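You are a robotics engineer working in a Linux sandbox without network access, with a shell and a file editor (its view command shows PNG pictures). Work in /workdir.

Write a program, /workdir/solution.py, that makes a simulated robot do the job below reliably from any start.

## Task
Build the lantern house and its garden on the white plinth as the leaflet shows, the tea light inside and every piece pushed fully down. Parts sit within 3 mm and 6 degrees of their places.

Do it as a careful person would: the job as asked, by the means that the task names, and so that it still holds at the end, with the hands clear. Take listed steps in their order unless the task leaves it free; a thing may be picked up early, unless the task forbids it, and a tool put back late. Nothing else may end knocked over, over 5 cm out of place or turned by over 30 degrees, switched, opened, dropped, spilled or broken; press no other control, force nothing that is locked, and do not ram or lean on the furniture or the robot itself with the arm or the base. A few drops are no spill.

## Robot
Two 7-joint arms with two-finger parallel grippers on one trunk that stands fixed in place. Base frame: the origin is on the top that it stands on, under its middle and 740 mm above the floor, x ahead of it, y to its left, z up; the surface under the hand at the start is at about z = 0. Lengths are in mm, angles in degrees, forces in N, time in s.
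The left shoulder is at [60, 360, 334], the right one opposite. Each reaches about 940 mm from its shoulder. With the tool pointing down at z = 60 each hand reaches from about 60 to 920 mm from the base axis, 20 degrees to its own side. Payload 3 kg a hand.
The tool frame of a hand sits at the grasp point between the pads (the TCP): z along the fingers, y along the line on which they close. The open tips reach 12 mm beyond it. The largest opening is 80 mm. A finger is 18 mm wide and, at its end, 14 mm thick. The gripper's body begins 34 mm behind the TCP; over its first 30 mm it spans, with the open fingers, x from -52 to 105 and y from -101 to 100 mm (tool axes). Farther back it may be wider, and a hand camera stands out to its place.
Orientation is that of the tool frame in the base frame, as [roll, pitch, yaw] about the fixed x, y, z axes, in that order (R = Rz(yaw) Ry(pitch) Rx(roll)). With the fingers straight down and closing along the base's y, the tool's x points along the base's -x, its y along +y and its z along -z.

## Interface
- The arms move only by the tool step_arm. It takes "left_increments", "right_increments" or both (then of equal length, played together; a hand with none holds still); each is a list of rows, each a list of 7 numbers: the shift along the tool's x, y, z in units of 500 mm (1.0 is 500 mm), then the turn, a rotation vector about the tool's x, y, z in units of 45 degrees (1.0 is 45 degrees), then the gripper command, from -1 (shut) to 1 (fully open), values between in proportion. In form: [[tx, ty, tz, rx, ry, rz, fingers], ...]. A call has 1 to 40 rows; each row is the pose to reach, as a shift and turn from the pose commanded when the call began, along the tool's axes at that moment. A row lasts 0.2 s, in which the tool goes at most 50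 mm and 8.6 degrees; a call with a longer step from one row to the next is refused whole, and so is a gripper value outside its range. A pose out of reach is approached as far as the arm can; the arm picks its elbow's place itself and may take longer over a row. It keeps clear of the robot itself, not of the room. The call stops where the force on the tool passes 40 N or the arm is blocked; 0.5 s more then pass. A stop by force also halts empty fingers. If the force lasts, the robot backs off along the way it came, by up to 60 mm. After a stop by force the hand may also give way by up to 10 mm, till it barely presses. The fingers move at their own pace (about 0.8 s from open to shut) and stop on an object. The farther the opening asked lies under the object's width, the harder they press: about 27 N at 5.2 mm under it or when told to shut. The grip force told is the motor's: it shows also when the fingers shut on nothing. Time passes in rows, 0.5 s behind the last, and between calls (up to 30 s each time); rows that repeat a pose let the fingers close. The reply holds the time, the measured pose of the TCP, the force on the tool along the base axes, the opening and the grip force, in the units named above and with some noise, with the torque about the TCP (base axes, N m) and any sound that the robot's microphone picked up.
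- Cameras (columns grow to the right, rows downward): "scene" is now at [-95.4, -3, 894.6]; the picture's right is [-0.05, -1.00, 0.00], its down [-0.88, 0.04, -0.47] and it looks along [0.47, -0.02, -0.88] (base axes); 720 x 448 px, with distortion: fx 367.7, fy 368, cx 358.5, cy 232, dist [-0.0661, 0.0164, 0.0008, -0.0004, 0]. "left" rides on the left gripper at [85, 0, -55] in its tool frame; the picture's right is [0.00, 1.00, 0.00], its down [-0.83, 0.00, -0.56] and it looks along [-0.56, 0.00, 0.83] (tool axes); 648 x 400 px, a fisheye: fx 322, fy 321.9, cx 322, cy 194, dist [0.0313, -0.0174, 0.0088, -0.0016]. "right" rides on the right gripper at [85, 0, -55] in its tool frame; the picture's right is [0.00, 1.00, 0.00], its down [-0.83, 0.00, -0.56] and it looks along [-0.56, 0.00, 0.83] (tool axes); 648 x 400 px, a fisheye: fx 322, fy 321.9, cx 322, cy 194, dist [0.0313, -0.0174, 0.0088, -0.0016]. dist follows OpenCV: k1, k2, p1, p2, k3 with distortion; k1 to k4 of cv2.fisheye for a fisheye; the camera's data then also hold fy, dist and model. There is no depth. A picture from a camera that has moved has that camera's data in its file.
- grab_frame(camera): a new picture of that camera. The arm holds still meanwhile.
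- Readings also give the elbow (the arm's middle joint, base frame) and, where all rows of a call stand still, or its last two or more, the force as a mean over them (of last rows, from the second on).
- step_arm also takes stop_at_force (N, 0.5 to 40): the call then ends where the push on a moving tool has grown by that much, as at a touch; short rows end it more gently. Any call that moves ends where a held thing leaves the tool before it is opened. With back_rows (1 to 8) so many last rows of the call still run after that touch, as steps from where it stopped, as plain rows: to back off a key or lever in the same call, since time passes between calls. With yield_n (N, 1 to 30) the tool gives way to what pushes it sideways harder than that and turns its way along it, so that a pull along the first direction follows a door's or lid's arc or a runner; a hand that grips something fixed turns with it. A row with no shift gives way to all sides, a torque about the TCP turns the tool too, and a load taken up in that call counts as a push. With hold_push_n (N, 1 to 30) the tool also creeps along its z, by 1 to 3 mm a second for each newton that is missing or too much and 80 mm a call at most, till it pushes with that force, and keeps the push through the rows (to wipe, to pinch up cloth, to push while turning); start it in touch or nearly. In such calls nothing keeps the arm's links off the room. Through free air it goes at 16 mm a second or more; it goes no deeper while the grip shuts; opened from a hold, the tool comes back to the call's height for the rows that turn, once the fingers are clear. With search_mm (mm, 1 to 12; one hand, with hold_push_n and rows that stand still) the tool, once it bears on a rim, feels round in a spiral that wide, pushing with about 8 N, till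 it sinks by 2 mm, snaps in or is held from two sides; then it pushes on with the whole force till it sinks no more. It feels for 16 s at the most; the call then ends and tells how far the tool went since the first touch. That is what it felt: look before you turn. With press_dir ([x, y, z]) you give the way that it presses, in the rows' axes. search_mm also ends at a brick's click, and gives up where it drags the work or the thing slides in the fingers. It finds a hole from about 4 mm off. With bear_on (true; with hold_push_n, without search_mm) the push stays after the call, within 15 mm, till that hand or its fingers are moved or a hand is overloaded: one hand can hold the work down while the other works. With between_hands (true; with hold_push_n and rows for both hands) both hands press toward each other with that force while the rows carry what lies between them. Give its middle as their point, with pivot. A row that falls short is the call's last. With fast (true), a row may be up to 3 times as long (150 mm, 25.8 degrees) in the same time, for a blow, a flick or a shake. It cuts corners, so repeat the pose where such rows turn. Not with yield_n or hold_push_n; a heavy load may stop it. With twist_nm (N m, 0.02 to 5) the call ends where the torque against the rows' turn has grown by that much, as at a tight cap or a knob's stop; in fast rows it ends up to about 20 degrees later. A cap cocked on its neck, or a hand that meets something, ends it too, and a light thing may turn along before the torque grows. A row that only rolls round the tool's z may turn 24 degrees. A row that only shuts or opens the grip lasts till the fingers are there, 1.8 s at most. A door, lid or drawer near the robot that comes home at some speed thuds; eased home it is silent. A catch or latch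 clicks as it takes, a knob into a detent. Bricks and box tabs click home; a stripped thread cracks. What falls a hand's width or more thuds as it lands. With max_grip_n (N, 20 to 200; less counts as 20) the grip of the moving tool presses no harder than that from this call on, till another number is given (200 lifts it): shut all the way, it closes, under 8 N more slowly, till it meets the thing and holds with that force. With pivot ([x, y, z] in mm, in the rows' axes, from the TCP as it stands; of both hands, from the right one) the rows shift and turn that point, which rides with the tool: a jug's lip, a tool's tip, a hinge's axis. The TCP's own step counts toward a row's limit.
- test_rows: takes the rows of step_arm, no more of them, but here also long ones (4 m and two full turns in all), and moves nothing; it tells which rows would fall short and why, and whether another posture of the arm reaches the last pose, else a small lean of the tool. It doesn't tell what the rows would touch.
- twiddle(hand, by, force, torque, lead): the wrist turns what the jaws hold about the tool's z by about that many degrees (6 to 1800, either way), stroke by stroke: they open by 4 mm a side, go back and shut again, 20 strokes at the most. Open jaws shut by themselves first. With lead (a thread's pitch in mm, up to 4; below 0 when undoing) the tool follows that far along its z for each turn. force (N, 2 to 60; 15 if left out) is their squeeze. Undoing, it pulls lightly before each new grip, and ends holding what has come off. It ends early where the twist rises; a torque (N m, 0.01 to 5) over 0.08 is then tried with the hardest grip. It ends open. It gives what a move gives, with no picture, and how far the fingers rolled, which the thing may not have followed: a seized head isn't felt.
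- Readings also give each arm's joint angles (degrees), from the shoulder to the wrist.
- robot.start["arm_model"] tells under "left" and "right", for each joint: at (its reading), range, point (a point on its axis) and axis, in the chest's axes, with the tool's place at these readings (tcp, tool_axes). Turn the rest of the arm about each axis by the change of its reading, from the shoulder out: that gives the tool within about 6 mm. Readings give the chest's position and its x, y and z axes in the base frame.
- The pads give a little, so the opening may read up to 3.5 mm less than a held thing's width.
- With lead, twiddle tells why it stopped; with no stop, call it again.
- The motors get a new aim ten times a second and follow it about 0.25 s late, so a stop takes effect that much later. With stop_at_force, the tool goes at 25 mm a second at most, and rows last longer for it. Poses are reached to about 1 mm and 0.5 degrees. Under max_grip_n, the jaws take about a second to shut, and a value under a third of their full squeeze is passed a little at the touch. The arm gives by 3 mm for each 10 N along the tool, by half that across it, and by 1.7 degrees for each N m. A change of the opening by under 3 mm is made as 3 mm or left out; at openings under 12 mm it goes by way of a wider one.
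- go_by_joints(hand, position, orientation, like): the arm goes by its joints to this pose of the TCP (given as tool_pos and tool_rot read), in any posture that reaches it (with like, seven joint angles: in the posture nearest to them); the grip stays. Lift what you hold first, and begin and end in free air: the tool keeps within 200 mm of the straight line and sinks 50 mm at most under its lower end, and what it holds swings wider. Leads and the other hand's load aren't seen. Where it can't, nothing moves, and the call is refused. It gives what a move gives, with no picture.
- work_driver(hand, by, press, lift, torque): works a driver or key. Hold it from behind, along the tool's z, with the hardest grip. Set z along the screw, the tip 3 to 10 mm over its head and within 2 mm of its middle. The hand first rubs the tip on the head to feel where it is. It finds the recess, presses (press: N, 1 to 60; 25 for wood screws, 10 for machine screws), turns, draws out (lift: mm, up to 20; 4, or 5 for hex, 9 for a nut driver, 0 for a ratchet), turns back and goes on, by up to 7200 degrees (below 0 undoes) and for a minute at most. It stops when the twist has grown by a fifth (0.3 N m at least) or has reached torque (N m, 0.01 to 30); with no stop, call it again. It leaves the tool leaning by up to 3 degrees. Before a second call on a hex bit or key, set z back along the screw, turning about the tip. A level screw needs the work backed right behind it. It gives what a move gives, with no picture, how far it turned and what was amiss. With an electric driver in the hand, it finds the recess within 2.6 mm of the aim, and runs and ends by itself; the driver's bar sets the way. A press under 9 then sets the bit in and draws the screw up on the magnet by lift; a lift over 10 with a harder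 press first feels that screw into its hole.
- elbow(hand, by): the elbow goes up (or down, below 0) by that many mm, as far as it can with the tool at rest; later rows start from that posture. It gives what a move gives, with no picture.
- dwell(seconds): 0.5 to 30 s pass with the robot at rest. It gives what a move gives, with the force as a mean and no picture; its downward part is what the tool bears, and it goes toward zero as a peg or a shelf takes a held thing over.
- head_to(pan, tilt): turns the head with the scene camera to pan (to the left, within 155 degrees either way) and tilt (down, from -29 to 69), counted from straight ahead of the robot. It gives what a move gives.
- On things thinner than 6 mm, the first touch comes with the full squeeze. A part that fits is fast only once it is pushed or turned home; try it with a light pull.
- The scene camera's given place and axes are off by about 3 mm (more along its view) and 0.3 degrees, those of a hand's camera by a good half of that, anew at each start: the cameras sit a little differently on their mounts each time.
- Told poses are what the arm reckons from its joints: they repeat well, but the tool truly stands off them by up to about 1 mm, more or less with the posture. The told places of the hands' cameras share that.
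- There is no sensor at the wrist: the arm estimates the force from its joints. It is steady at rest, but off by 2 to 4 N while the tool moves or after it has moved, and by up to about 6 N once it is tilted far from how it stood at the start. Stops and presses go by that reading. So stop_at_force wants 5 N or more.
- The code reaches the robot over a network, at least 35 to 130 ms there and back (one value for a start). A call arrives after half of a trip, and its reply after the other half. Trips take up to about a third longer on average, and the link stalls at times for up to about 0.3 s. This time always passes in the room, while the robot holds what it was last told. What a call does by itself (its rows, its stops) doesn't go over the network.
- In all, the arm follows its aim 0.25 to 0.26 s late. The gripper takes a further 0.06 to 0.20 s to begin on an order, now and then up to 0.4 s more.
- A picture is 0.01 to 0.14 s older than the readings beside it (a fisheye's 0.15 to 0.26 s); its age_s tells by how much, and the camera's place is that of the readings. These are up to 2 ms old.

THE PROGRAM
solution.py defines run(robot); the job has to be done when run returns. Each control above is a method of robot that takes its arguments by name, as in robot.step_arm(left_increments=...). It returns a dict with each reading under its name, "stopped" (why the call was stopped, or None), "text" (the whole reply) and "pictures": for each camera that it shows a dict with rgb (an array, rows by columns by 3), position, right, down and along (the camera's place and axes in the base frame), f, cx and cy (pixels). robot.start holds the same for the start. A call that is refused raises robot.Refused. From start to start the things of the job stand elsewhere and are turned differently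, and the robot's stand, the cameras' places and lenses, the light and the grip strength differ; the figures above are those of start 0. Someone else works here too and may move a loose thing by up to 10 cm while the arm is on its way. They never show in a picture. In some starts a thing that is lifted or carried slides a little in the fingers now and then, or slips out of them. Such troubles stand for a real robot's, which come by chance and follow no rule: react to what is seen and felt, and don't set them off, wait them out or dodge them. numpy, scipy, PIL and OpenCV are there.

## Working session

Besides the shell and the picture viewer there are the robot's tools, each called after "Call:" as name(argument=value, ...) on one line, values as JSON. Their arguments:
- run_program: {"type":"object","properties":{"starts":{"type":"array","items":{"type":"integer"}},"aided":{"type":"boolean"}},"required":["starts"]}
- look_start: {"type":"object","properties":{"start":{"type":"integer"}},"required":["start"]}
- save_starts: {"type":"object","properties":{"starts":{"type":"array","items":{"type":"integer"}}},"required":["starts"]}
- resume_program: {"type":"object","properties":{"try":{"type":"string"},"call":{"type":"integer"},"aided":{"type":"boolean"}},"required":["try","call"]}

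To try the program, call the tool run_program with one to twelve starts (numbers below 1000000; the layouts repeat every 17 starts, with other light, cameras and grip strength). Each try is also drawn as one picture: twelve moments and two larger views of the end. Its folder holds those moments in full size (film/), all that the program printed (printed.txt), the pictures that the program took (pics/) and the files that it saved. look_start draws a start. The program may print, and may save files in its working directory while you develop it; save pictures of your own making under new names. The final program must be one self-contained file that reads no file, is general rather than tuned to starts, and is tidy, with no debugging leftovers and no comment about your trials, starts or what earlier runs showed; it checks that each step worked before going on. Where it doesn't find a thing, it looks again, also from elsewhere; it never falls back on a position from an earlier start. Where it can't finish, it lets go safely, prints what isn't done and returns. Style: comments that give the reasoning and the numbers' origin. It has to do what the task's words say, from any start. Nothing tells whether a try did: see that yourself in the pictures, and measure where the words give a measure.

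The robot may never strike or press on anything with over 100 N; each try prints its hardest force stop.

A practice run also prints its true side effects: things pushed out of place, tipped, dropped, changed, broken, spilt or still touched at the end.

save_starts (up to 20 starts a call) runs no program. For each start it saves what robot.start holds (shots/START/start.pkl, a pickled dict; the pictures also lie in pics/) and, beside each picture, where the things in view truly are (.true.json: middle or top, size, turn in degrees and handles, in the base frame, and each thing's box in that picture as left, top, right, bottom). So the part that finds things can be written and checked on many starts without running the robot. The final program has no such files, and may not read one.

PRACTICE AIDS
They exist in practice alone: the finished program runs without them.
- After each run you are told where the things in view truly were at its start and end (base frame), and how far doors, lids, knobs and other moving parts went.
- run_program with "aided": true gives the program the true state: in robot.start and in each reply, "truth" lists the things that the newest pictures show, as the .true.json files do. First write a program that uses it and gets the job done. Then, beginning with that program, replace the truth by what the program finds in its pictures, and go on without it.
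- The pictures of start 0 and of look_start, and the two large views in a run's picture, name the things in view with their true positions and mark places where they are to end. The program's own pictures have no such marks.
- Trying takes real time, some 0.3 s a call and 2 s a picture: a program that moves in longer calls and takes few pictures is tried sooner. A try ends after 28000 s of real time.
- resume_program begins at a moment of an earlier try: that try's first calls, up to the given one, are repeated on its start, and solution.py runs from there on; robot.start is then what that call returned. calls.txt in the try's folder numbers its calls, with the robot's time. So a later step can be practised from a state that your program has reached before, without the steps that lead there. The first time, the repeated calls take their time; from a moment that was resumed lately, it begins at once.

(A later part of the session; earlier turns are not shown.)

```bash
cd /workdir/dev; wc -l *.py; cat d_motion.py
```

```text
    87 a_head.py
   298 b_kit.py
    51 base0.py
   210 c_fit.py
   218 c_room.py
   157 c_view.py
   436 d_motion.py
    10 e1.py
    30 e2.py
    35 e3.py
    23 e4.py
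    62 e5.py
    39 e6.py
    12 e7.py
     6 e7b.py
    29 e8.py
    15 e9.py
   713 e_job.py
    17 ins.py
   143 off.py
     8 sub.py
     9 t1.py
    14 t_find.py
    31 t_hold.py
    41 t_replay.py
    77 t_sim.py
    20 t_why.py
    45 vis.py
    29 x_aid.py
    16 x_aided.py
   113 x_log.py
    14 x_resume.py
    17 x_truth.py
  3025 total


# ---------------------------------------------------------------------------
# The arms: kinematics, clearance and motion
# ---------------------------------------------------------------------------

KEEP_OFF = 9  # the robot halts a hand 9 to 30 mm short of the balls that stand for its links here


def hand_boxes(opening):
    """The hand as boxes (low corner, high corner) in the tool frame.

    The outer bounds are the gripper's stated ones; how they split into body,
    side box and camera is measured in a side view of the hand.
    """
    half = opening / 2
    return np.array([
        [[-9.5, half, -8], [9.5, half + 15, 12]], [[-9.5, -half - 15, -8], [9.5, -half, 12]],      # tips
        [[-10.5, half + 2, -34], [10.5, half + 27, -8]], [[-10.5, -half - 27, -34], [10.5, -half - 2, -8]],
        [[-22, -102, -135], [22, 102, -34]],     # body, with the flange's knob and cable
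        [[-52, -22, -86], [-22, 22, -40]],       # box on the body's back
        [[62, -22, -90], [112, 22, -36]],        # camera
        [[22, -12, -106], [90, 12, -62]],        # its bracket
        [[-45, -45, -160], [45, 45, -106]]], float)  # flange


def box_gap(boxes, points, enough=15):
    """The least distance from any of the points to any of the boxes, counted up to what is enough."""
    points = np.ascontiguousarray(points.T)
    low, high = boxes[:, 0, :, None], boxes[:, 1, :, None]
    points = np.compress(((points > low.min(0) - enough) & (points < high.max(0) + enough)).all(0), points, 1)
    beyond = np.maximum(np.maximum(low - points, points - high), 0)
    return np.sqrt((beyond ** 2).sum(1).min(initial=enough ** 2))


def box_points(boxes, spacing):
    """Points on the surfaces of boxes."""
    clouds = []
    for low, high in np.asarray(boxes, float):
        steps = [np.linspace(a, b, int(np.ceil((b - a) / spacing)) + 1) for a, b in zip(low, high)]
        grid = np.stack(np.meshgrid(*steps), -1).reshape(-1, 3)
        clouds.append(grid[((grid == low) | (grid == high)).any(1)])
    return np.vstack(clouds)


def drum_points(x, y, radius, height):
    """Points on the side of an upright cylinder."""
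    return [(*point, z) for z in range(0, height + 1, 10) for point in circle(x, y, radius, radius)]


# The head's motor, bracket, mast and camera, which turn with its pan, as the cameras see them.
HEAD_BOXES = np.array([[[-36, -36, 0], [36, 36, 88]], [[-140, -30, 87], [79, 30, 110]],
                       [[-80, -25, 110], [20, 25, 400]], [[-170, -60, 400], [-10, 60, 950]]])
HEAD = np.vstack([box_points(HEAD_BOXES, 10), drum_points(0, 0, 50, 50)])
# The space round each arm's foot that the robot itself keeps its hands out of, as test_rows tells it.
FEET = np.array(drum_points(66, 354, 97, 120) + drum_points(66, -354, 97, 120))


def box_shape(boxes):
    return Shape([face for low, high in boxes for face in prism(
        oblong(*(low + high)[:2] / 2, *(high - low)[:2]), low[2], high[2], "unknown")], 50)


# The robot's own parts, as they hide things in a picture.
HEAD_SHAPE, FINGER_SHAPE = box_shape(HEAD_BOXES[:3]), box_shape(hand_boxes(0)[[0, 2]])
BODY_SHAPE, HAND_SHAPE = box_shape(hand_boxes(0)[4:5]), box_shape(hand_boxes(0)[4:])
DISC_SHAPE = Shape(prism(circle(0, 0, 1, 14), -1, 0, "unknown")[:1])


class Chain:
    """Kinematics of one arm, for many postures at once, from robot.start["arm_model"]."""

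    def __init__(self, model, chest):
        self.at = np.array(model["at"])
        self.low, self.high = np.array(model["range"]).T
        self.point = apply(chest, model["point"])
        self.axis = unit(np.array(model["axis"]) @ chest[:3, :3].T)
        self.tool = chest @ frame(model["tcp"], np.array(model["tool_axes"][2]), model["tool_axes"][0])
        self.skew = np.cross(np.eye(3), self.axis[:, None])
        # The links as balls (link, centre, radius). The forearm's slim half runs on the arm's inner side.
        shoulder, _, upper, elbow, wrist, _, flange = self.point
        inner = -self.axis[5] * np.sign(shoulder[1])
        back = self.axis[4] * np.sign(self.axis[4] @ (elbow - wrist))
        balls = [(0, shoulder - [0, 0, drop], radius) for drop, radius in ((310, 100), (240, 78), (170, 68), (100, 72))]
        balls += [(0, shoulder + side * self.axis[1], 68) for side in (-65, 0, 65)]
        balls += [(2, shoulder + share * (upper - shoulder), 68) for share in (0.3, 0.55, 0.8)]
        balls += [(3, elbow + side * self.axis[3], 65) for side in (-50, 50)]
        balls += [(4, wrist + along * back + out * inner, radius) for along, out, radius in (
            (320, 0, 62), (230, 0, 62), (150, 50, 55), (75, 85, 48), (0, 75, 58), (0, 0, 55))]
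        balls += [(5, flange - up * self.tool[:3, 2], 55) for up in (55, 100, 140)]
        self.ball_link, self.ball_centre, self.ball_radius = (np.array(column) for column in zip(*balls))

    def links(self, postures):
        """How each link has moved from the model's posture (n x 7 x 4 x 4)."""
        angle = np.radians(np.atleast_2d(postures) - self.at)[..., None, None]
        turn = np.eye(3) + np.sin(angle) * self.skew + (1 - np.cos(angle)) * (self.skew @ self.skew)
        links = np.zeros(turn.shape[:2] + (4, 4))
        links[..., :3, :3], links[..., 3, 3] = turn, 1
        links[..., :3, 3] = self.point - (turn @ self.point[..., None])[..., 0]
        for joint in range(1, 7):
            links[:, joint] = links[:, joint - 1] @ links[:, joint]
        return links

    def tools(self, postures):
        return self.links(postures)[:, 6] @ self.tool

    def balls(self, postures):
        links = self.links(postures)[:, self.ball_link]
        return (links[..., :3, :3] @ self.ball_centre[..., None])[..., 0] + links[..., :3, 3]

    def solve(self, goal, postures, rounds):
        """Damped least squares from each posture; gives the postures and which of them reach the goal."""
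        for _ in range(rounds):
            links = self.links(postures)
            tools = links[:, 6] @ self.tool
            axes = (links[..., :3, :3] @ self.axis[..., None])[..., 0]
            points = (links[..., :3, :3] @ self.point[..., None])[..., 0] + links[..., :3, 3]
            # 300 mm of shift weigh as much as a radian of turn.
            jacobian = np.concatenate([np.cross(axes, tools[:, None, :3, 3] - points) / 300, axes], -1)
            turn = Rotation.from_matrix(goal[:3, :3] @ np.swapaxes(tools[:, :3, :3], 1, 2)).as_rotvec()
            error = np.c_[(goal[:3, 3] - tools[:, :3, 3]) / 300, turn]
            if np.abs(error).max() < 1e-4:
                break
            for _ in range(2):  # the second pass does without the joints that press on a limit
                square = np.swapaxes(jacobian, 1, 2) @ jacobian + 1e-3 * np.eye(6)
                step = np.degrees(jacobian @ np.linalg.solve(square, error[..., None]))[..., 0]
                jacobian = jacobian * ~(((postures <= self.low + 1) & (step < 0))
                                        | ((postures >= self.high - 1) & (step > 0)))[..., None]
            step /= np.maximum(1, np.abs(step).max(1, keepdims=True) / 25)
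            postures = np.clip(postures + step, self.low + 1, self.high - 1)
        return postures, norm(error, axis=1) < 2e-3

    def strain(self, postures):
        """A cost that grows near joint limits, with a stretched arm and with a twisted one."""
        room = np.minimum(postures - self.low, self.high - postures)
        return (np.exp(-room / 7).sum(1) * 6 + np.exp(-(postures[:, 3] - 30) / 10) * 4
                + np.clip((18 - postures[:, 5]) / 5, 0, 5) + (postures[:, 2] / 90) ** 2 + (postures[:, 4] / 140) ** 2)


class Arm:
    """One arm: its readings, what it holds, and moves that keep clear of what the room holds."""

    def __init__(self, robot, name, room):
        self.robot, self.name, self.room = robot, name, room
        axes = np.array(robot.start["chest axes"])
        self.chain = Chain(robot.start["arm_model"][name], frame(robot.start["chest position"], axes[2], axes[0]))
        self.side = np.sign(self.chain.point[0, 1])
        self.other = None
        self.load = None       # the thing in the fingers
        self.hold = None       # its pose in the tool frame
        self.grip_width = 0.0  # its width between the pads
        self.tries = 0         # to seat it with this grip
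        self.claims = []       # postures that it is about to take
        self.missed = []       # poses that it has failed to reach; later plans shun them
        self.read(robot.start)
        self.opening = min(self.width, 80.0)  # as commanded
        camera = robot.start["pictures"][name]
        self.mount = inverse(self.tool) @ frame(camera["position"], np.array(camera["along"]), camera["right"])
        # Parked, the arm hides next to nothing of the table from the scene camera.
        self.parked = self.chain.solve(pose(380, 470 * self.side, 400, yaw=15 * self.side) @ DOWN,
                                       np.array([[0.0, -10, 0, 125, 0, 60, 0]]), 40)[0][0]
        self.found = np.tile(self.parked, (4, 1))  # the latest postures that took a wide search

    def read(self, reply):
        self.reply = reply
        self.tool = pose(*reply[self.name + "_tool_pos"], *reply[self.name + "_tool_rot"])
        self.posture = np.array(reply[self.name + "_joint angles"])
        self.force = np.array(reply[self.name + "_contact_force"])
        self.width = reply[self.name + "_width"]
        if self.load is not None:
            self.load.pose = self.tool @ self.hold

    @contextlib.contextmanager
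    def supposing(self, **changes):
        """Plans made within take the arm to be in another state."""
        if "posture" in changes:
            changes["tool"] = self.chain.tools(changes["posture"])[0]
        before = {name: getattr(self, name) for name in changes}
        vars(self).update(changes)
        try:
            yield
        finally:
            vars(self).update(before)

    def call(self, control, **arguments):
        reply = control(**arguments)
        self.read(reply)
        self.other.read(reply)
        return reply["stopped"]

    def shapes(self, eye, own_camera):
        """The arm as placed shapes for a drawing; each ball of the links is a disc that faces the eye."""
        shapes = [(BODY_SHAPE if own_camera else HAND_SHAPE, self.tool)]
        shapes += [(FINGER_SHAPE, self.tool @ pose(yaw=yaw) @ pose(y=self.width / 2)) for yaw in (0, 180)]
        for centre, radius in zip(self.chain.balls(self.posture)[0], 1.15 * self.chain.ball_radius):
            shapes.append((DISC_SHAPE, frame(centre, eye - centre, [1, 2, 3]) @ np.diag([radius] * 3 + [1])))
        return shapes

    # Straight moves

    def follow(self, goals, **options):
        """One row per pose; gives the reason if the call was stopped."""
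        rows = [[*(between(self.tool, goal) / [500, 500, 500, 45, 45, 45]).tolist(), float(self.opening / 40 - 1)]
                for goal in goals]
        return self.call(self.robot.step_arm, **{self.name + "_increments": rows}, **options)

    def line(self, goal, pace=25.0, **options):
        """A straight move of at most pace mm and 6 degrees a row."""
        distance, angle = apart(self.tool, goal)
        count = int(min(39, max(distance / pace, angle / 6))) + 1
        step = between(self.tool, goal)
        return self.follow([self.tool @ twist(step * (i + 1) / count) for i in range(count)], **options)

    def move(self, goal, pace=25.0):
        """A straight move through free air, checked."""
        self.check(goal, self.line(goal, pace))

    def check(self, goal, stopped):
        distance, angle = apart(self.tool, goal)
        if stopped or distance > 6 or angle > 3:
            self.missed += [] if stopped else [goal]
            raise Trouble(f"the {self.name} arm did not arrive ({stopped or 'out of reach'})")

    def fingers(self, opening, **options):
        self.opening = float(np.clip(opening, 0, 80))
        self.follow([self.tool], **options)

    def grips(self):
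        """Whether the opening fits the held part: the pads give by up to 3.5 mm, and shut they read 0."""
        return max(0.8, self.grip_width - 4.5) < self.width < self.grip_width + 4

    def check_grip(self):
        if not self.grips():
            raise Trouble(f"the {self.load.name} has slipped out of the fingers")

    def forget_load(self):
        part, self.load = self.load, None
        part.held = False
        return part

    # Planned moves

    def obstacles(self, with_other=True):
        """Points on the room's things and the other hand, and the other arm's balls with their radii."""
        other = self.other
        postures = np.array([other.posture] + other.claims if with_other else [other.parked])
        points = np.vstack([self.room.points(), *apply(other.chain.tools(postures), other.outline())])
        return cKDTree(points), np.vstack(other.chain.balls(postures)), np.tile(other.chain.ball_radius, len(postures))

    def hand_gap(self, tools, obstacles):
        """The free distance round the hand and its load in each pose."""
        tree, balls, radii = obstacles
        hand = apply(tools, self.outline())
        return np.min([tree.query(hand, distance_upper_bound=60)[0], self.room.inside(hand),
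                       (distances(hand, balls) - radii).min(2) - KEEP_OFF], (0, 2))

    def body_gap(self, postures, obstacles):
        """The free distance round the links in each posture, and between the hand and the robot itself."""
        chain, (tree, theirs, their_radii) = self.chain, obstacles
        balls, radii = chain.balls(postures), chain.ball_radius
        hand = apply(chain.tools(postures), self.outline())
        moving, trunk, foot = chain.ball_link >= 2, chain.ball_link <= 2, chain.ball_link == 0
        near = np.min([tree.query(balls[:, moving], distance_upper_bound=130)[0], self.room.inside(balls[:, moving]),
                       (distances(balls[:, moving], theirs) - their_radii).min(2)], 0) - radii[moving]
        # The forearm passes close by the arm's own foot in many good postures, so that gap counts fourfold.
        forearm = distances(balls[:, -7:-4], balls[:, foot]) - radii[-7:-4, None] - radii[foot]
        return np.min([near.min(1) - KEEP_OFF, 4 * forearm.min((1, 2)),
                       (distances(hand, theirs) - their_radii).min((1, 2)) - KEEP_OFF,
                       (distances(hand, balls[:, trunk]) - radii[trunk]).min((1, 2)) - KEEP_OFF,
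                       (distances(balls[:, -4:], balls[:, trunk]) - radii[trunk]).min((1, 2)) - 55 - KEEP_OFF], 0)

    def outline(self):
        """Points on the hand and its load, in the tool frame."""
        points = box_points(hand_boxes(self.width), 30)
        return points if self.load is None else np.vstack([points, apply(self.hold, self.load.shape.sparse)])

    def way_in(self, goals):
        """These poses, led in from straight above, from where the hand and its load have 28 mm of room."""
        above = np.array([raised(goals[0], height) for height in range(0, 181, 20)])
        tree, balls, _ = self.obstacles()
        gaps = self.hand_gap(above, (tree, balls, 0))  # going up gains nothing on the other arm
        top = np.argmax(gaps >= min(28, gaps.max() - 3))
        return list(above[top:0:-3]) + goals

    def best_posture(self, goals, margin=4.0):
        """(cost, posture at the first pose) for running straight through these poses; the cost may be endless."""
        chain, obstacles, best = self.chain, self.obstacles(), (np.inf, None)
        if self.hand_gap(goals[0][None], obstacles)[0] < margin:
            return best
        reach = goals[-1][:3, 3] - chain.point[0]
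        usual = [np.degrees(np.arctan2(reach[1], reach[0])) * chain.axis[0, 2], 10, 0, 125, 0, 50, -45]
        for count, spread in ((48, 1), (96, 1.8)):
            seeds = usual + RANDOM.normal(size=(count, 7)) * spread * [45, 30, 45, 20, 55, 25, 90]
            # A posture that was hard to find for a plan has to be found again when the plan is carried out.
            seeds[:5] = self.posture, *self.found[np.argsort(np.abs(
                (chain.tools(self.found) - goals[0]) / [1, 1, 1, 200]).sum((1, 2)))[:4]]
            # The last pose is the tightest, so the postures are found there and followed back.
            postures, reached = chain.solve(goals[-1], np.clip(seeds, chain.low, chain.high), 30)
            best = min(best, self.follow_back(goals, postures[reached], obstacles, margin), key=lambda result: result[0])
            if best[0] < 8 or not reached.any():
                break
        if best[0] < np.inf and spread > 1:
            self.found = np.vstack([best[1], self.found[:200]])
        return best

    def follow_back(self, goals, postures, obstacles, margin):
        costs = np.zeros(len(postures))
        for goal in goals[::-1]:
            if len(postures):
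                before = postures
                postures, free = self.chain.solve(goal, postures, 8)
                gaps = self.body_gap(postures, obstacles)
                costs = np.maximum(costs, self.chain.strain(postures) + np.abs(postures - before).max(1) / 60
                                   + np.maximum(22 - gaps, 0) / 4)
                free &= gaps > (margin if goal is goals[0] else 0)
                postures, costs = postures[free], costs[free]
        if len(postures) == 0:
            return np.inf, None
        costs += np.abs(postures - self.posture).max(1) / 150
        costs += 4 * sum(max(apart(goal, missed)) < 25 for goal in goals for missed in self.missed)
        return costs.min(), postures[costs.argmin()]

    def route(self, goal):
        """Postures that lead to the goal posture along free, straight lines in joint space."""
        ends, obstacles = np.array([self.posture, goal]), self.obstacles()
        end_place = self.chain.tools(ends)[:, :3, 3]

        def gaps(postures):
            return np.c_[self.hand_gap(self.chain.tools(postures), obstacles), self.body_gap(postures, obstacles)]

        def free(postures):
            # Near an end, no more room is asked for than that end itself has.
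            away = distances(self.chain.tools(postures)[:, :3, 3], end_place)[..., None]
            needed = (np.minimum(0.75 * end_gaps, 1.2 * end_gaps) - 1 + away * margins / 280).min(1)
            return (gaps(postures) > np.minimum(margins, needed)).all(1)

        def scatter(postures, spread):
            return np.clip(postures + RANDOM.normal(size=postures.shape) * spread, self.chain.low + 5, self.chain.high - 5)

        # The hand needs 35 mm, as the points on it lie 30 mm apart; the links' balls make do with less.
        end_gaps = gaps(ends)
        for search, margins in ((way_by_one_via, (35, 30)), (way_by_one_via, (35, 15)),
                                (way_by_trees, (35, 12)), (way_by_trees, (30, 8)), (way_by_trees, (30, 5))):
            way = search(*ends, free, scatter)
            if way:
                return way
        self.missed.append(self.chain.tools(goal)[0])
        raise Trouble(f"the {self.name} arm finds no free way")

    def swing(self, posture):
        """Goes by the joints, in pieces whose bow stays well inside what go_by_joints allows."""
        start = self.posture
        way = self.chain.tools(np.linspace(start, posture, 9))
        places, goal = way[:, :3, 3], way[-1]
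        bow = norm(places - np.linspace(places[0], places[-1], 9), axis=1).max()
        if bow < 130 and places[:, 2].min() > places[[0, -1], 2].min() - 30:
            angles = Rotation.from_matrix(goal[:3, :3]).as_euler("xyz", degrees=True)
            try:
                stopped = self.call(self.robot.go_by_joints, hand=self.name, position=goal[:3, 3].tolist(),
                                    orientation=angles.tolist(), like=posture.tolist())
                return self.check(goal, stopped)
            except self.robot.Refused:
                print('REFUSED', self.name, start, posture, self.other.posture)  # DEV
                if np.abs(posture - start).max() < 20:  # over so short a piece, rows keep the posture too
                    return self.check(goal, self.follow(way[1:]))
        self.swing((start + posture) / 2)
        return self.swing(posture)

    def travel(self, posture):
        if np.abs(posture - self.posture).max() > 0.5:
            for via in self.route(posture):
                self.swing(via)

    def rise(self):
        """Goes straight up out of whatever surrounds the hand."""
        way = self.way_in([self.tool])
        if len(way) > 1:
            self.line(way[0], 15)

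    def park(self):
        if apart(self.tool, self.chain.tools(self.parked)[0])[0] > 20:
            self.rise()
            self.travel(self.parked)


def free_share(start, end, free):
    """How much of the straight line between two postures is free, from its start on."""
    way = np.linspace(start, end, int(np.abs(end - start).max() / 2.5) + 3)
    for first in range(0, len(way), 12):
        blocked = np.flatnonzero(~free(way[first:first + 12]))
        if len(blocked):
            return (first + blocked[0] - 1) / (len(way) - 1)
    return 1


def way_by_one_via(start, goal, free, scatter):
    """The straight way, or one with a single small detour."""
    if free_share(start, goal, free) == 1:
        return [goal]
    for spread in (12, 25):
        vias = scatter(start + RANDOM.random((120, 1)) * (goal - start), spread)
        vias = vias[free(vias)]
        for via in vias[np.argsort(norm(vias - start, axis=1) + norm(vias - goal, axis=1))][:20]:
            if free_share(goal, via, free) == 1 and free_share(start, via, free) == 1:
                return [via, goal]
    return []


def way_by_trees(start, goal, free, scatter):
    """Grows a tree of free ways from each end till the two meet (RRT-Connect), then cuts the corners."""
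    trees = [[start]], [[goal]]
    for i in range(160):
        tree = trees[i % 2]
        target, tips = scatter(tree[RANDOM.integers(len(tree))][-1], RANDOM.choice([12, 35])), []
        for tree in (tree, trees[1 - i % 2]):
            branch = min(tree, key=lambda way: norm(way[-1] - target))
            share = free_share(branch[-1], target, free)
            if share < 1:
                target = branch[-1] + 0.8 * share * (target - branch[-1])
                if share <= 0 or np.abs(target - branch[-1]).max() < 4:
                    break
            tree.append(branch + [target])
            tips.append(share)
        if tips[1:] == [1]:
            rest, way = trees[0][-1][1:] + trees[1][-1][-2::-1], [start]
            while rest:
                far = next(j for j in reversed(range(len(rest))) if j == 0 or free_share(way[-1], rest[j], free) == 1)
                way, rest = way + [rest[far]], rest[far + 1:]
            return way[1:]
    return []


def distances(first, second):
    """All distances between two sets of points (... x n x m)."""
    squares = (first ** 2).sum(-1)[..., None] + (second ** 2).sum(-1)[..., None, :]
    return np.sqrt(np.maximum(squares - 2 * first @ np.swapaxes(second, -1, -2), 0))
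```

```bash
cd /workdir/dev; sed -n 1,420p e_job.py
```

```text
# ---------------------------------------------------------------------------
# Planning: which arm takes a part, with which grip, and how it sets it in
# ---------------------------------------------------------------------------

STANDOFF = 55  # the hand camera has all of a part in sight from this far before the grip
HOVER = 30     # a part is measured this far above where it could first touch
LET_GO = 10    # how much wider than a part the fingers open to leave it
PASSING = 20   # the cost of passing a part to the other hand; an easy way costs about 2, a very tight one 10


@dataclass
class Way:
    """A straight run of one hand through some poses, and the posture that it begins in."""
    cost: float = np.inf
    posture: np.ndarray = None
    goals: list = None
    arm: Arm = None
    hold: np.ndarray = None  # the part's pose in the tool frame at the last pose
    width: float = 0.0
    opening: float = 0.0


def cheapest(ways):
    return min(ways, key=lambda way: way.cost, default=Way())


def tightness(points, opening, tools, least=1.5):
    """A cost for how near the hand comes to the points or the table in these poses."""
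    boxes = hand_boxes(opening)
    boxes[:2, 1, 2] -= 3  # the ends of the tips may go right down to what a flat part lies on
    gap = min(box_gap(boxes, np.vstack(apply(inverse(tools), points))),
              apply(np.array(tools), box_points(boxes, 300))[..., 2].min())
    return np.inf if gap < least else max(0, 7 - gap) / 2


def roomy_grips(room, part, place, turns=(0,)):
    """(cost, grip, opening) for each grip that there is room for round the part in this place, the best first."""
    points, found = room.fine_points(part, spot(place, part.shape.centre), 260), []
    for turn, grip in itertools.product(turns, itertools.chain(*map(part.kind.twin_grips, part.kind.grips))):
        grip = replace(grip, tool=pose(yaw=turn) @ grip.tool)
        tool = place @ grip.tool
        if lean(tool @ DOWN) < 65:
            passed = [tool @ pose(z=-back) for back in (0, 15, 30, STANDOFF)] + [raised(tool, 20), raised(tool, 45)]
            # 10 mm a side forgive any error of measurement; 4 mm still do where there is no room.
            tight, opening = min((tightness(points, opening, passed) + cost, opening)
                                 for cost, opening in enumerate([min(grip.width + 20, 80), grip.width + 8]))
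            if tight < np.inf:
                found.append((tight + grip.cost + lean(tool @ DOWN) / 30, grip, opening))
    if part.kind.turns > 2 and len(found) < 15 and len(turns) == 1:  # a round part in a tight spot: every 5 degrees
        return roomy_grips(room, part, place, range(0, 30, 5))
    return sorted(found, key=lambda entry: entry[0])


def way_to_take(arm, part, cost, grip, opening):
    tool = part.pose @ grip.tool
    with arm.supposing(width=opening):
        goals = arm.way_in([tool @ pose(z=-STANDOFF), tool])
        strain, posture = arm.best_posture(goals)
    return Way(cost + strain, posture, goals, arm, inverse(grip.tool), grip.width, opening)


def way_to_seat(arm, part, hold, width, seat):
    """The way to set a part into its seat. Pushed from the side or off its middle, it would swing in the fingers."""
    ways, seat = [], arm.room.plinth.pose @ seat
    slant, lever = lean(hold @ DOWN), norm(inverse(hold)[:2, 3])
    if slant > (75 if lever < 12 else 55):
        return Way()
    points = arm.room.fine_points(part, seat[:3, 3], 260)
    for twin in part.kind.twins():
        tool = seat @ twin @ inverse(hold)
        tight = tightness(points, width + LET_GO, [raised(tool, height) for height in (0, 20, 45)])
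        if tight < np.inf:
            with arm.supposing(load=part, hold=hold, width=width):
                goals = arm.way_in([raised(tool, part.kind.entry + HOVER), tool])
                cost, posture = arm.best_posture(goals)
            ways.append(Way(cost + tight + slant / 8 + lever / 10, posture, goals, arm, hold @ inverse(twin), width))
    return cheapest(ways)


def seating_grips(arm, part, seat):
    """(cost, grip) for each grip with which this arm can set the part into its seat."""
    with arm.other.supposing(posture=arm.other.parked, load=None):
        costs = [way_to_seat(arm, part, inverse(grip.tool), grip.width, seat).cost for grip in part.kind.grips]
    return [(cost + grip.cost, twin) for cost, grip in zip(costs, part.kind.grips) if cost < np.inf
            for twin in part.kind.twin_grips(grip)]


def clear_grips(hold, width, wanted):
    """Those of the wanted grips that keep clear of a hand that holds the part so, the best first."""
    holder, found = box_points(np.vstack([hand_boxes(width), hand_boxes(width + LET_GO)[:4]]), 6), []
    for cost, grip in wanted:
        taken = hold @ grip.tool  # the taker's tool in the holder's frame
        passed = [taken @ pose(z=-back) for back in (0, 25, STANDOFF)] + [raised(taken, 25), raised(taken, STANDOFF)]
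        gap = box_gap(hand_boxes(grip.width + 20), np.vstack(apply(inverse(passed), holder)))
        if gap > 3:
            found.append((cost + max(0, 12 - gap) / 2, grip))
    return sorted(found, key=lambda entry: entry[0])


def offering_grips(kind, wanted):
    """(cost, grip) for each grip that leaves one of the wanted grips free for the other hand."""
    return [(cost + grip.cost, twin) for grip in kind.grips
            for cost, _ in clear_grips(inverse(grip.tool), grip.width, wanted)[:1] for twin in kind.twin_grips(grip)]


def ways_to_pass(giver, part, hold, width, wanted):
    """The giver's way to a meeting in free air, and the taker's way there to one of the wanted grips."""
    room, best = giver.room, (Way(), Way())
    # Best low and over bare table, where a part that slips does no harm.
    places = np.array(list(itertools.product((250, 320, 390), (-160, -80, 0, 80, 160), (170, 230, 300))), float)
    dislikes = places[:, 2] / 100 - np.minimum(cKDTree(room.points()[:, :2]).query(places[:, :2])[0], 60) / 40
    for cost, grip in clear_grips(hold, width, wanted)[:6]:
        # Both hands slant down alike toward the meeting, each from its own side.
        toward = (hold @ grip.tool)[:3, 2]
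        meeting = frame([0, 0, 0], toward - [0, 0, 1], -toward - [-0.01, 0, 1])
        level = frame([0, 0, 0], np.array([0, giver.side, 0]), [0, 0, 1])
        for i in RANDOM.permutation(len(places))[:24]:
            if cost + dislikes[i] + 7 < best[1].cost:
                yaw, roll = RANDOM.normal(size=2) * 25
                tool = pose(*places[i], yaw=yaw) @ level @ pose(yaw=roll) @ inverse(meeting)
                best = min(best, meet(giver, part, hold, width, tool, grip, cost + dislikes[i]), key=lambda ways: ways[1].cost)
    return best


def meet(giver, part, hold, width, tool, grip, cost):
    taker, goal, opening = giver.other, tool @ hold @ grip.tool, grip.width + 20
    with giver.supposing(load=part, hold=hold, width=width), taker.supposing(posture=taker.parked, width=opening):
        given = Way(*giver.best_posture([tool, tool @ pose(z=-STANDOFF)], 25), [tool], giver)
        if given.cost == np.inf or taker.hand_gap(goal[None], taker.obstacles(False))[0] < 25:
            return Way(), Way()
        with giver.supposing(posture=given.posture):
            goals = [goal @ pose(z=-STANDOFF - 50), goal @ pose(z=-STANDOFF), goal]
            taking, posture = taker.best_posture(goals, 15)
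    return given, Way(cost + given.cost + taking, posture, goals, taker, inverse(grip.tool), grip.width, opening)


def plan_pick(arms, part, seat):
    """The best way to take a part: to seat it, else to pass it on, else at least to lay it down elsewhere."""
    best, takes = Way(), []
    for choice, arm in itertools.product(roomy_grips(arms[0].room, part, part.pose), arms):
        if choice[0] + 2 < best.cost:
            with arm.other.supposing(posture=arm.other.parked):
                way = way_to_take(arm, part, *choice)
                if way.cost + 1 < best.cost:
                    takes.append(way)
                    onward = way_to_seat(arm, part, way.hold, way.width, seat)
                    best = cheapest([best, replace(way, cost=way.cost + onward.cost)])
    takes = sorted((way for way in takes if way.cost + PASSING < best.cost), key=lambda way: way.cost)[:12]
    wanted = {arm: seating_grips(arm.other, part, seat) for arm in arms if takes}
    if takes and best.cost == np.inf and not any(wanted.values()):
        raise Trouble(f"there was no room to set the {part.name} in")
    for way in takes:
        if way.cost + PASSING < best.cost:
            onward = ways_to_pass(way.arm, part, way.hold, way.width, wanted[way.arm])[1]
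            best = cheapest([best, replace(way, cost=way.cost + PASSING + min(onward.cost - 10, 30))])
    return best


def plan_shove(arms, part):
    """A way for the shut fingers to push a part by its edge toward where there is more room."""
    room = arms[0].room
    place = room.settled(part, np.array([part.pose]), at_rest=False)[0]
    own = apply(place, part.shape.dense)
    points = room.fine_points(part, part.centre, 320)
    standing = cKDTree(np.vstack([FEET, points[points[:, 2] > own[:, 2].min() + 3]]))
    choices, best = [], Way()
    for bearing in np.arange(0, 360, 20) + 20 * RANDOM.random():
        ahead = pose(yaw=bearing)[:3, 0]
        gaps = standing.query(own + np.arange(0, 61, 5)[:, None, None] * ahead)[0]
        # It may slide along what it touches now, but not run into anything more.
        touching = (gaps < 3).sum(1)
        last = np.argmax(np.r_[touching > 1.3 * touching[0] + 3, True]) - 1
        if last >= 3 and room.on_table(own + (5 * last + 50) * ahead).all():
            then = roomy_grips(room, part, pose(*5 * last * ahead) @ place)
            choices.append((np.mean(300 / (gaps[last] + 10)) + 12 / (1 + len(then)), bearing, 5 * last))
    for (cost, bearing, length), _ in itertools.product(sorted(choices), range(80)):
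        aside = RANDOM.normal() * part.shape.radius / 4
        lane = pose(*part.centre[:2], yaw=bearing) @ pose(y=aside)
        local = apply(inverse(lane), own)
        rear = local[np.argsort(local[:, 0] + 100 * np.maximum(np.abs(local[:, 1]) - 6, 0))[:15]]
        # The shut tips start 5 mm behind the part and 2 mm above its underside.
        tool = pose(pitch=RANDOM.normal() * 20, yaw=RANDOM.random() * 360) @ DOWN
        tips = apply(tool, box_points(hand_boxes(0)[:2], 300))
        tips = tips[np.argsort(tips[:, 2])[:8]]
        tool = lane @ pose(rear[0, 0] - 5 - tips[:, 0].max(), -tips[:4, 1].mean(), rear[:, 2].min() + 2 - tips[0, 2]) @ tool
        passed = [raised(tool, HOVER)] + [pose(*lane[:3, 0] * (length + 10) * share) @ tool for share in (0, 0.5, 1)]
        cost += (abs(aside) / 10 + lean(tool @ DOWN) / 20 + tightness(own, 0, passed[:2])
                 + tightness(points, 0, [raised(tool, -2) for tool in passed]))
        for arm in arms:
            if cost + 2 < best.cost:
                with arm.supposing(width=0), arm.other.supposing(posture=arm.other.parked):
                    goals = arm.way_in(passed)
                    strain, posture = arm.best_posture(goals)
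                best = cheapest([best, Way(cost + strain, posture, goals, arm)])
    return best


# ---------------------------------------------------------------------------
# Looking
# ---------------------------------------------------------------------------

# The pads fix a part's place across them and its turn against them; it can slide and swing between them.
IN_HAND = (4, 0.6, 4, 1.5, 6, 1.5)
# A hand camera makes out a part up to about 150 mm from where it aims, so these spots cover the table.
SPOTS = [(x, y, 30.0) for x, y in ((200, 300), (420, -300), (420, 300), (200, -300), (400, 0), (180, 0),
                                   (560, -430), (560, 430), (330, -560), (330, 560))]


class Eyes:
    def __init__(self, robot, room, arms):
        self.robot, self.room, self.arms = robot, room, arms
        self.cameras = {name: Camera(name, picture) for name, picture in robot.start["pictures"].items()}
        self.pan = None  # of the head, as last commanded

    def look(self, *names):
        """Views of these cameras. The wait lets the arms settle and outlasts a picture's age."""
        self.arms[0].call(self.robot.dwell, seconds=0.5)
        views = []
        for name in names:
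            picture = self.robot.grab_frame(camera=name)["pictures"][name]
            robot = [shape for arm in self.arms for shape in arm.shapes(picture["position"], arm.name == name)]
            views.append(View(self.cameras[name], picture, robot + [(HEAD_SHAPE, self.room.head)]))
        return views

    def aim(self, arm, points, ranges, slopes, dislike, thing=None):
        """Brings a hand camera to where it has the points in sight; dislike rates the direction toward it."""
        middle, other = points.mean(0), arm.other
        points = points[::len(points) // 14 + 1]
        screens = cKDTree(np.vstack([self.room.fine_points(thing, middle, 450),
                                     apply(other.tool, box_points(hand_boxes(other.width), 6))]))
        choices = []
        for distance, slope, bearing in itertools.product(ranges, slopes, range(0, 360, 20)):
            toward = pose(pitch=-slope, yaw=bearing)[:3, 0]
            eye = middle + distance * toward
            sight = points[:, None] + unit(eye - points)[:, None] * np.arange(9, distance - 60, 6)[:, None]
            hidden = np.isfinite(screens.query(sight, distance_upper_bound=4.5)[0]).any(1).mean()
            cost = (dislike(toward) + 6 * hidden + distance / 100 + abs(slope - slopes[0]) / 20
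                    + norm(eye[:2] - arm.chain.point[0, :2]) / 500)
            # With the picture upside down the hand is upright, and above the line of sight.
            choices.append((cost, frame(eye, -toward, np.cross(toward, [0, 0, 1])) @ inverse(arm.mount)))
        choices.sort(key=lambda choice: choice[0])
        gaps, ways = arm.hand_gap(np.array([tool for _, tool in choices]), arm.obstacles()), [Way()] * 2
        for (cost, tool), gap in zip(choices, gaps):
            if gap > 30 and cost + 0.6 < ways[1].cost:
                strain, posture = arm.best_posture([tool], 28)
                ways = sorted(ways + [Way(cost + strain / 2, posture)], key=lambda way: way.cost)
        for way in ways[:4]:
            with contextlib.suppress(Trouble):
                if way.cost < np.inf:
                    arm.travel(way.posture)
                    return True
        return False

    def views_round(self, arm, points, count, ranges, slopes, dislike=lambda toward: 0, thing=None):
        """Views of the points from up to so many sides."""
        views = []
        arm.other.park()
        for _ in range(count):
            taken = [unit((view.eye - points.mean(0))[:2]) for view in views]
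            if self.aim(arm, points, ranges, slopes,
                        lambda toward: dislike(toward) + sum(4 * max(0, unit(toward[:2]) @ old) for old in taken), thing):
                views += self.look(arm.name)
        return views

    def close_views(self, points, *how, **more):
        """Such views by the empty hand that is best placed for them."""
        for arm in sorted(self.arms, key=lambda arm: -arm.side * points[:, 1].mean()):
            views = [] if arm.load else self.views_round(arm, points, *how, **more)
            if views:
                return views
        return []

    def turn_head(self, pan):
        if pan != self.pan:
            self.arms[0].call(self.robot.head_to, pan=pan, tilt=63)
            self.pan, self.room.head = pan, pose(yaw=pan)

    def overview(self):
        for arm in sorted(self.arms, key=lambda arm: arm.load is not None):
            arm.park()
        self.turn_head(0)
        return self.look("scene")

    def survey(self):
        """Clears the scene camera's view, finds everything and calibrates the cameras."""
        room = self.room
        for arm in self.arms:
            arm.move(raised(arm.tool, max(0, 370 - arm.tool[2, 3])))
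        for arm in self.arms:
            arm.travel(arm.parked)
        self.turn_head(0)
        scene = self.look("scene")
        room.find_table(*scene)
        for base in [base for base in room.bases if not room.remeasure(base, scene, anywhere=True)]:
            self.find(base)
        room.floor = 120.0  # the loose parts are not known yet, but none is taller
        self.calibrate(scene)
        loose = [part for part in room.parts if part.base is None]
        for part in [part for part in loose if not room.remeasure(part, scene, anywhere=True)]:
            with contextlib.suppress(Trouble):  # it is sought again when its turn comes
                self.find(part)
        room.floor = 0.0

    def calibrate(self, views):
        """The plinth, seen from all round, tells how each camera sits on its mount."""
        room, plinth = self.room, self.room.plinth
        for arm in self.arms:
            views = views + self.views_round(arm, plinth.points, 3, (270, 310), (56, 66), thing=plinth)
        doubts = {camera: camera.doubt for camera in self.cameras.values()}
        doubts.update({view: np.array([0.5, 0.5, 0.5, 0.05, 0.05, 0.05]) for view in views})
        room.remeasure(plinth, views)
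        for _ in range(2):
            adjust(room.backdrops(views, [plinth]), {plinth: (plinth.pose, ON_TABLE)}, doubts)
        if not judge(plinth, room.backdrops(views, [plinth])).good:
            for camera in self.cameras.values():
                camera.correction = np.eye(4)
            raise Trouble("the views of the plinth do not agree")
        for camera in self.cameras.values():
            camera.doubt = np.array([1, 1, 1, 0.1, 0.1, 0.1]) * (0.8 if camera.fisheye else 2)
        for base in room.bases[1:]:
            room.remeasure(base, views[:1])

    def refresh(self):
        """Checks from above that all is where it was, and follows up what is not."""
        room, scene = self.room, self.overview()
        for base in room.bases:
            if base.pose is None or not (room.stays(base, scene) or room.remeasure(base, scene, anywhere=True)):
                self.find(base)
        for part in [part for part in room.known(room.bases) if not part.held and not room.stays(part, scene)]:
            with contextlib.suppress(Trouble):
                self.examine(part)

    def inspect(self):
        """Checks from all round that the parts on the plinth still sit in their places."""
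        plinth = self.room.plinth
        views = self.close_views(spot(plinth.pose, [0, 0, 50])[None], 4, (290, 330, 370), (42, 52, 62))
        for part in self.room.riders(plinth):
            if views and self.room.sits(part, views) is False:
                self.examine(part)

    def examine(self, part):
        """Measures a part from close by, and seeks it if it is gone. Gives the views that show it."""
        if part.base is not None:
            normal = part.pose[:3, 1]
            for count in (1, 3):
                views = self.close_views(part.points, count, (200, 250, 300), (50, 38, 62),
                                         lambda toward: -3 * abs(toward @ normal), part)
                sits = self.room.sits(part, views) if views else None
                if sits or (sits is None and count > 1):
                    return views
            part.base = None
        return (part.pose is not None and self.track(part)) or self.find(part)

    def track(self, thing):
        """Close views of a thing, moved on till it lies where they aim; none if it is not in sight."""
        ranges = np.add((170, 220, 270), thing.shape.radius)
        for _ in range(3):
            aim, views = thing.centre, self.close_views(thing.points, 2, ranges, (44, 56, 68), thing=thing)
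            if not views or self.room.locate(thing, views, anywhere=True).edges < 0.45:
                break
            if norm(thing.centre - aim) < 50 and self.room.remeasure(thing, views):
                return views
        return []

    def find(self, thing):
        """Seeks a thing where the scene camera suspects it, then with a hand camera all over the table."""
        room, floor = self.room, self.room.floor
        spots = sorted(SPOTS, key=lambda place: 0 if thing.pose is None else norm(place - thing.centre))
        room.floor = max(floor, 70)  # lying about unseen, a part may be as tall as that
        try:
            for place in [None, *spots]:
                thing.pose = None
                views = self.close_views(np.array([place]), 2, (330, 420), (62, 74)) if place else self.overview()
                if views and room.locate(thing, views, anywhere=True).edges > 0.35:
                    views = self.track(thing)
                    if views:
                        return views
        finally:
            room.floor = floor
        thing.pose = None
        room.carry_riders(thing)
        raise Trouble(f"the {thing.name} is not to be seen")

    def measure_hold(self, arm, views, also=()):
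        """Finds how the part lies in the fingers now, since it may have slid. Other things are fitted along."""
        part, results = arm.load, []
        backdrops = self.room.backdrops(views, [part, *also])
        patches, behind = Patches([(part.shape, np.eye(4))], 450), [backdrop.with_things(also) for backdrop in backdrops]

        def consider(guess):
            part.pose = guess
            loose = {part: (arm.tool, IN_HAND), **{thing: (thing.pose, ON_TABLE) for thing in also}}
            results.append((fit(backdrops, loose)[part], part.pose))
            results.sort(key=lambda result: -result[0].merit)

        consider(arm.tool @ arm.hold)
        for spread in (1, 2.5, 4):
            if results[0][0].edges < 0.8:
                consider(climb(patches, behind, arm.tool @ arm.hold, arm.tool, np.multiply(spread, (3, 0, 3, 0, 6, 0))))
        for _ in range(6):  # the two edges of a rim can be mistaken for each other, so the fit starts again near by
            if results[0][0].edges < 0.8:
                consider(arm.tool @ twist(0.4 * RANDOM.normal(size=6) * IN_HAND) @ inverse(arm.tool) @ results[0][1])
        verdict, part.pose = results[0]
        self.verdict = verdict  # DEV
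        if not verdict.good:
            raise Trouble(f"the {part.name} is not to be made out in the fingers")
        arm.hold = inverse(arm.tool) @ part.pose


# ---------------------------------------------------------------------------
# The job
# ---------------------------------------------------------------------------

class Job:
    def __init__(self, robot):
        self.robot, self.room = robot, Room()
        left, right = self.arms = [Arm(robot, name, self.room) for name in ("left", "right")]
        left.other, right.other = right, left
```

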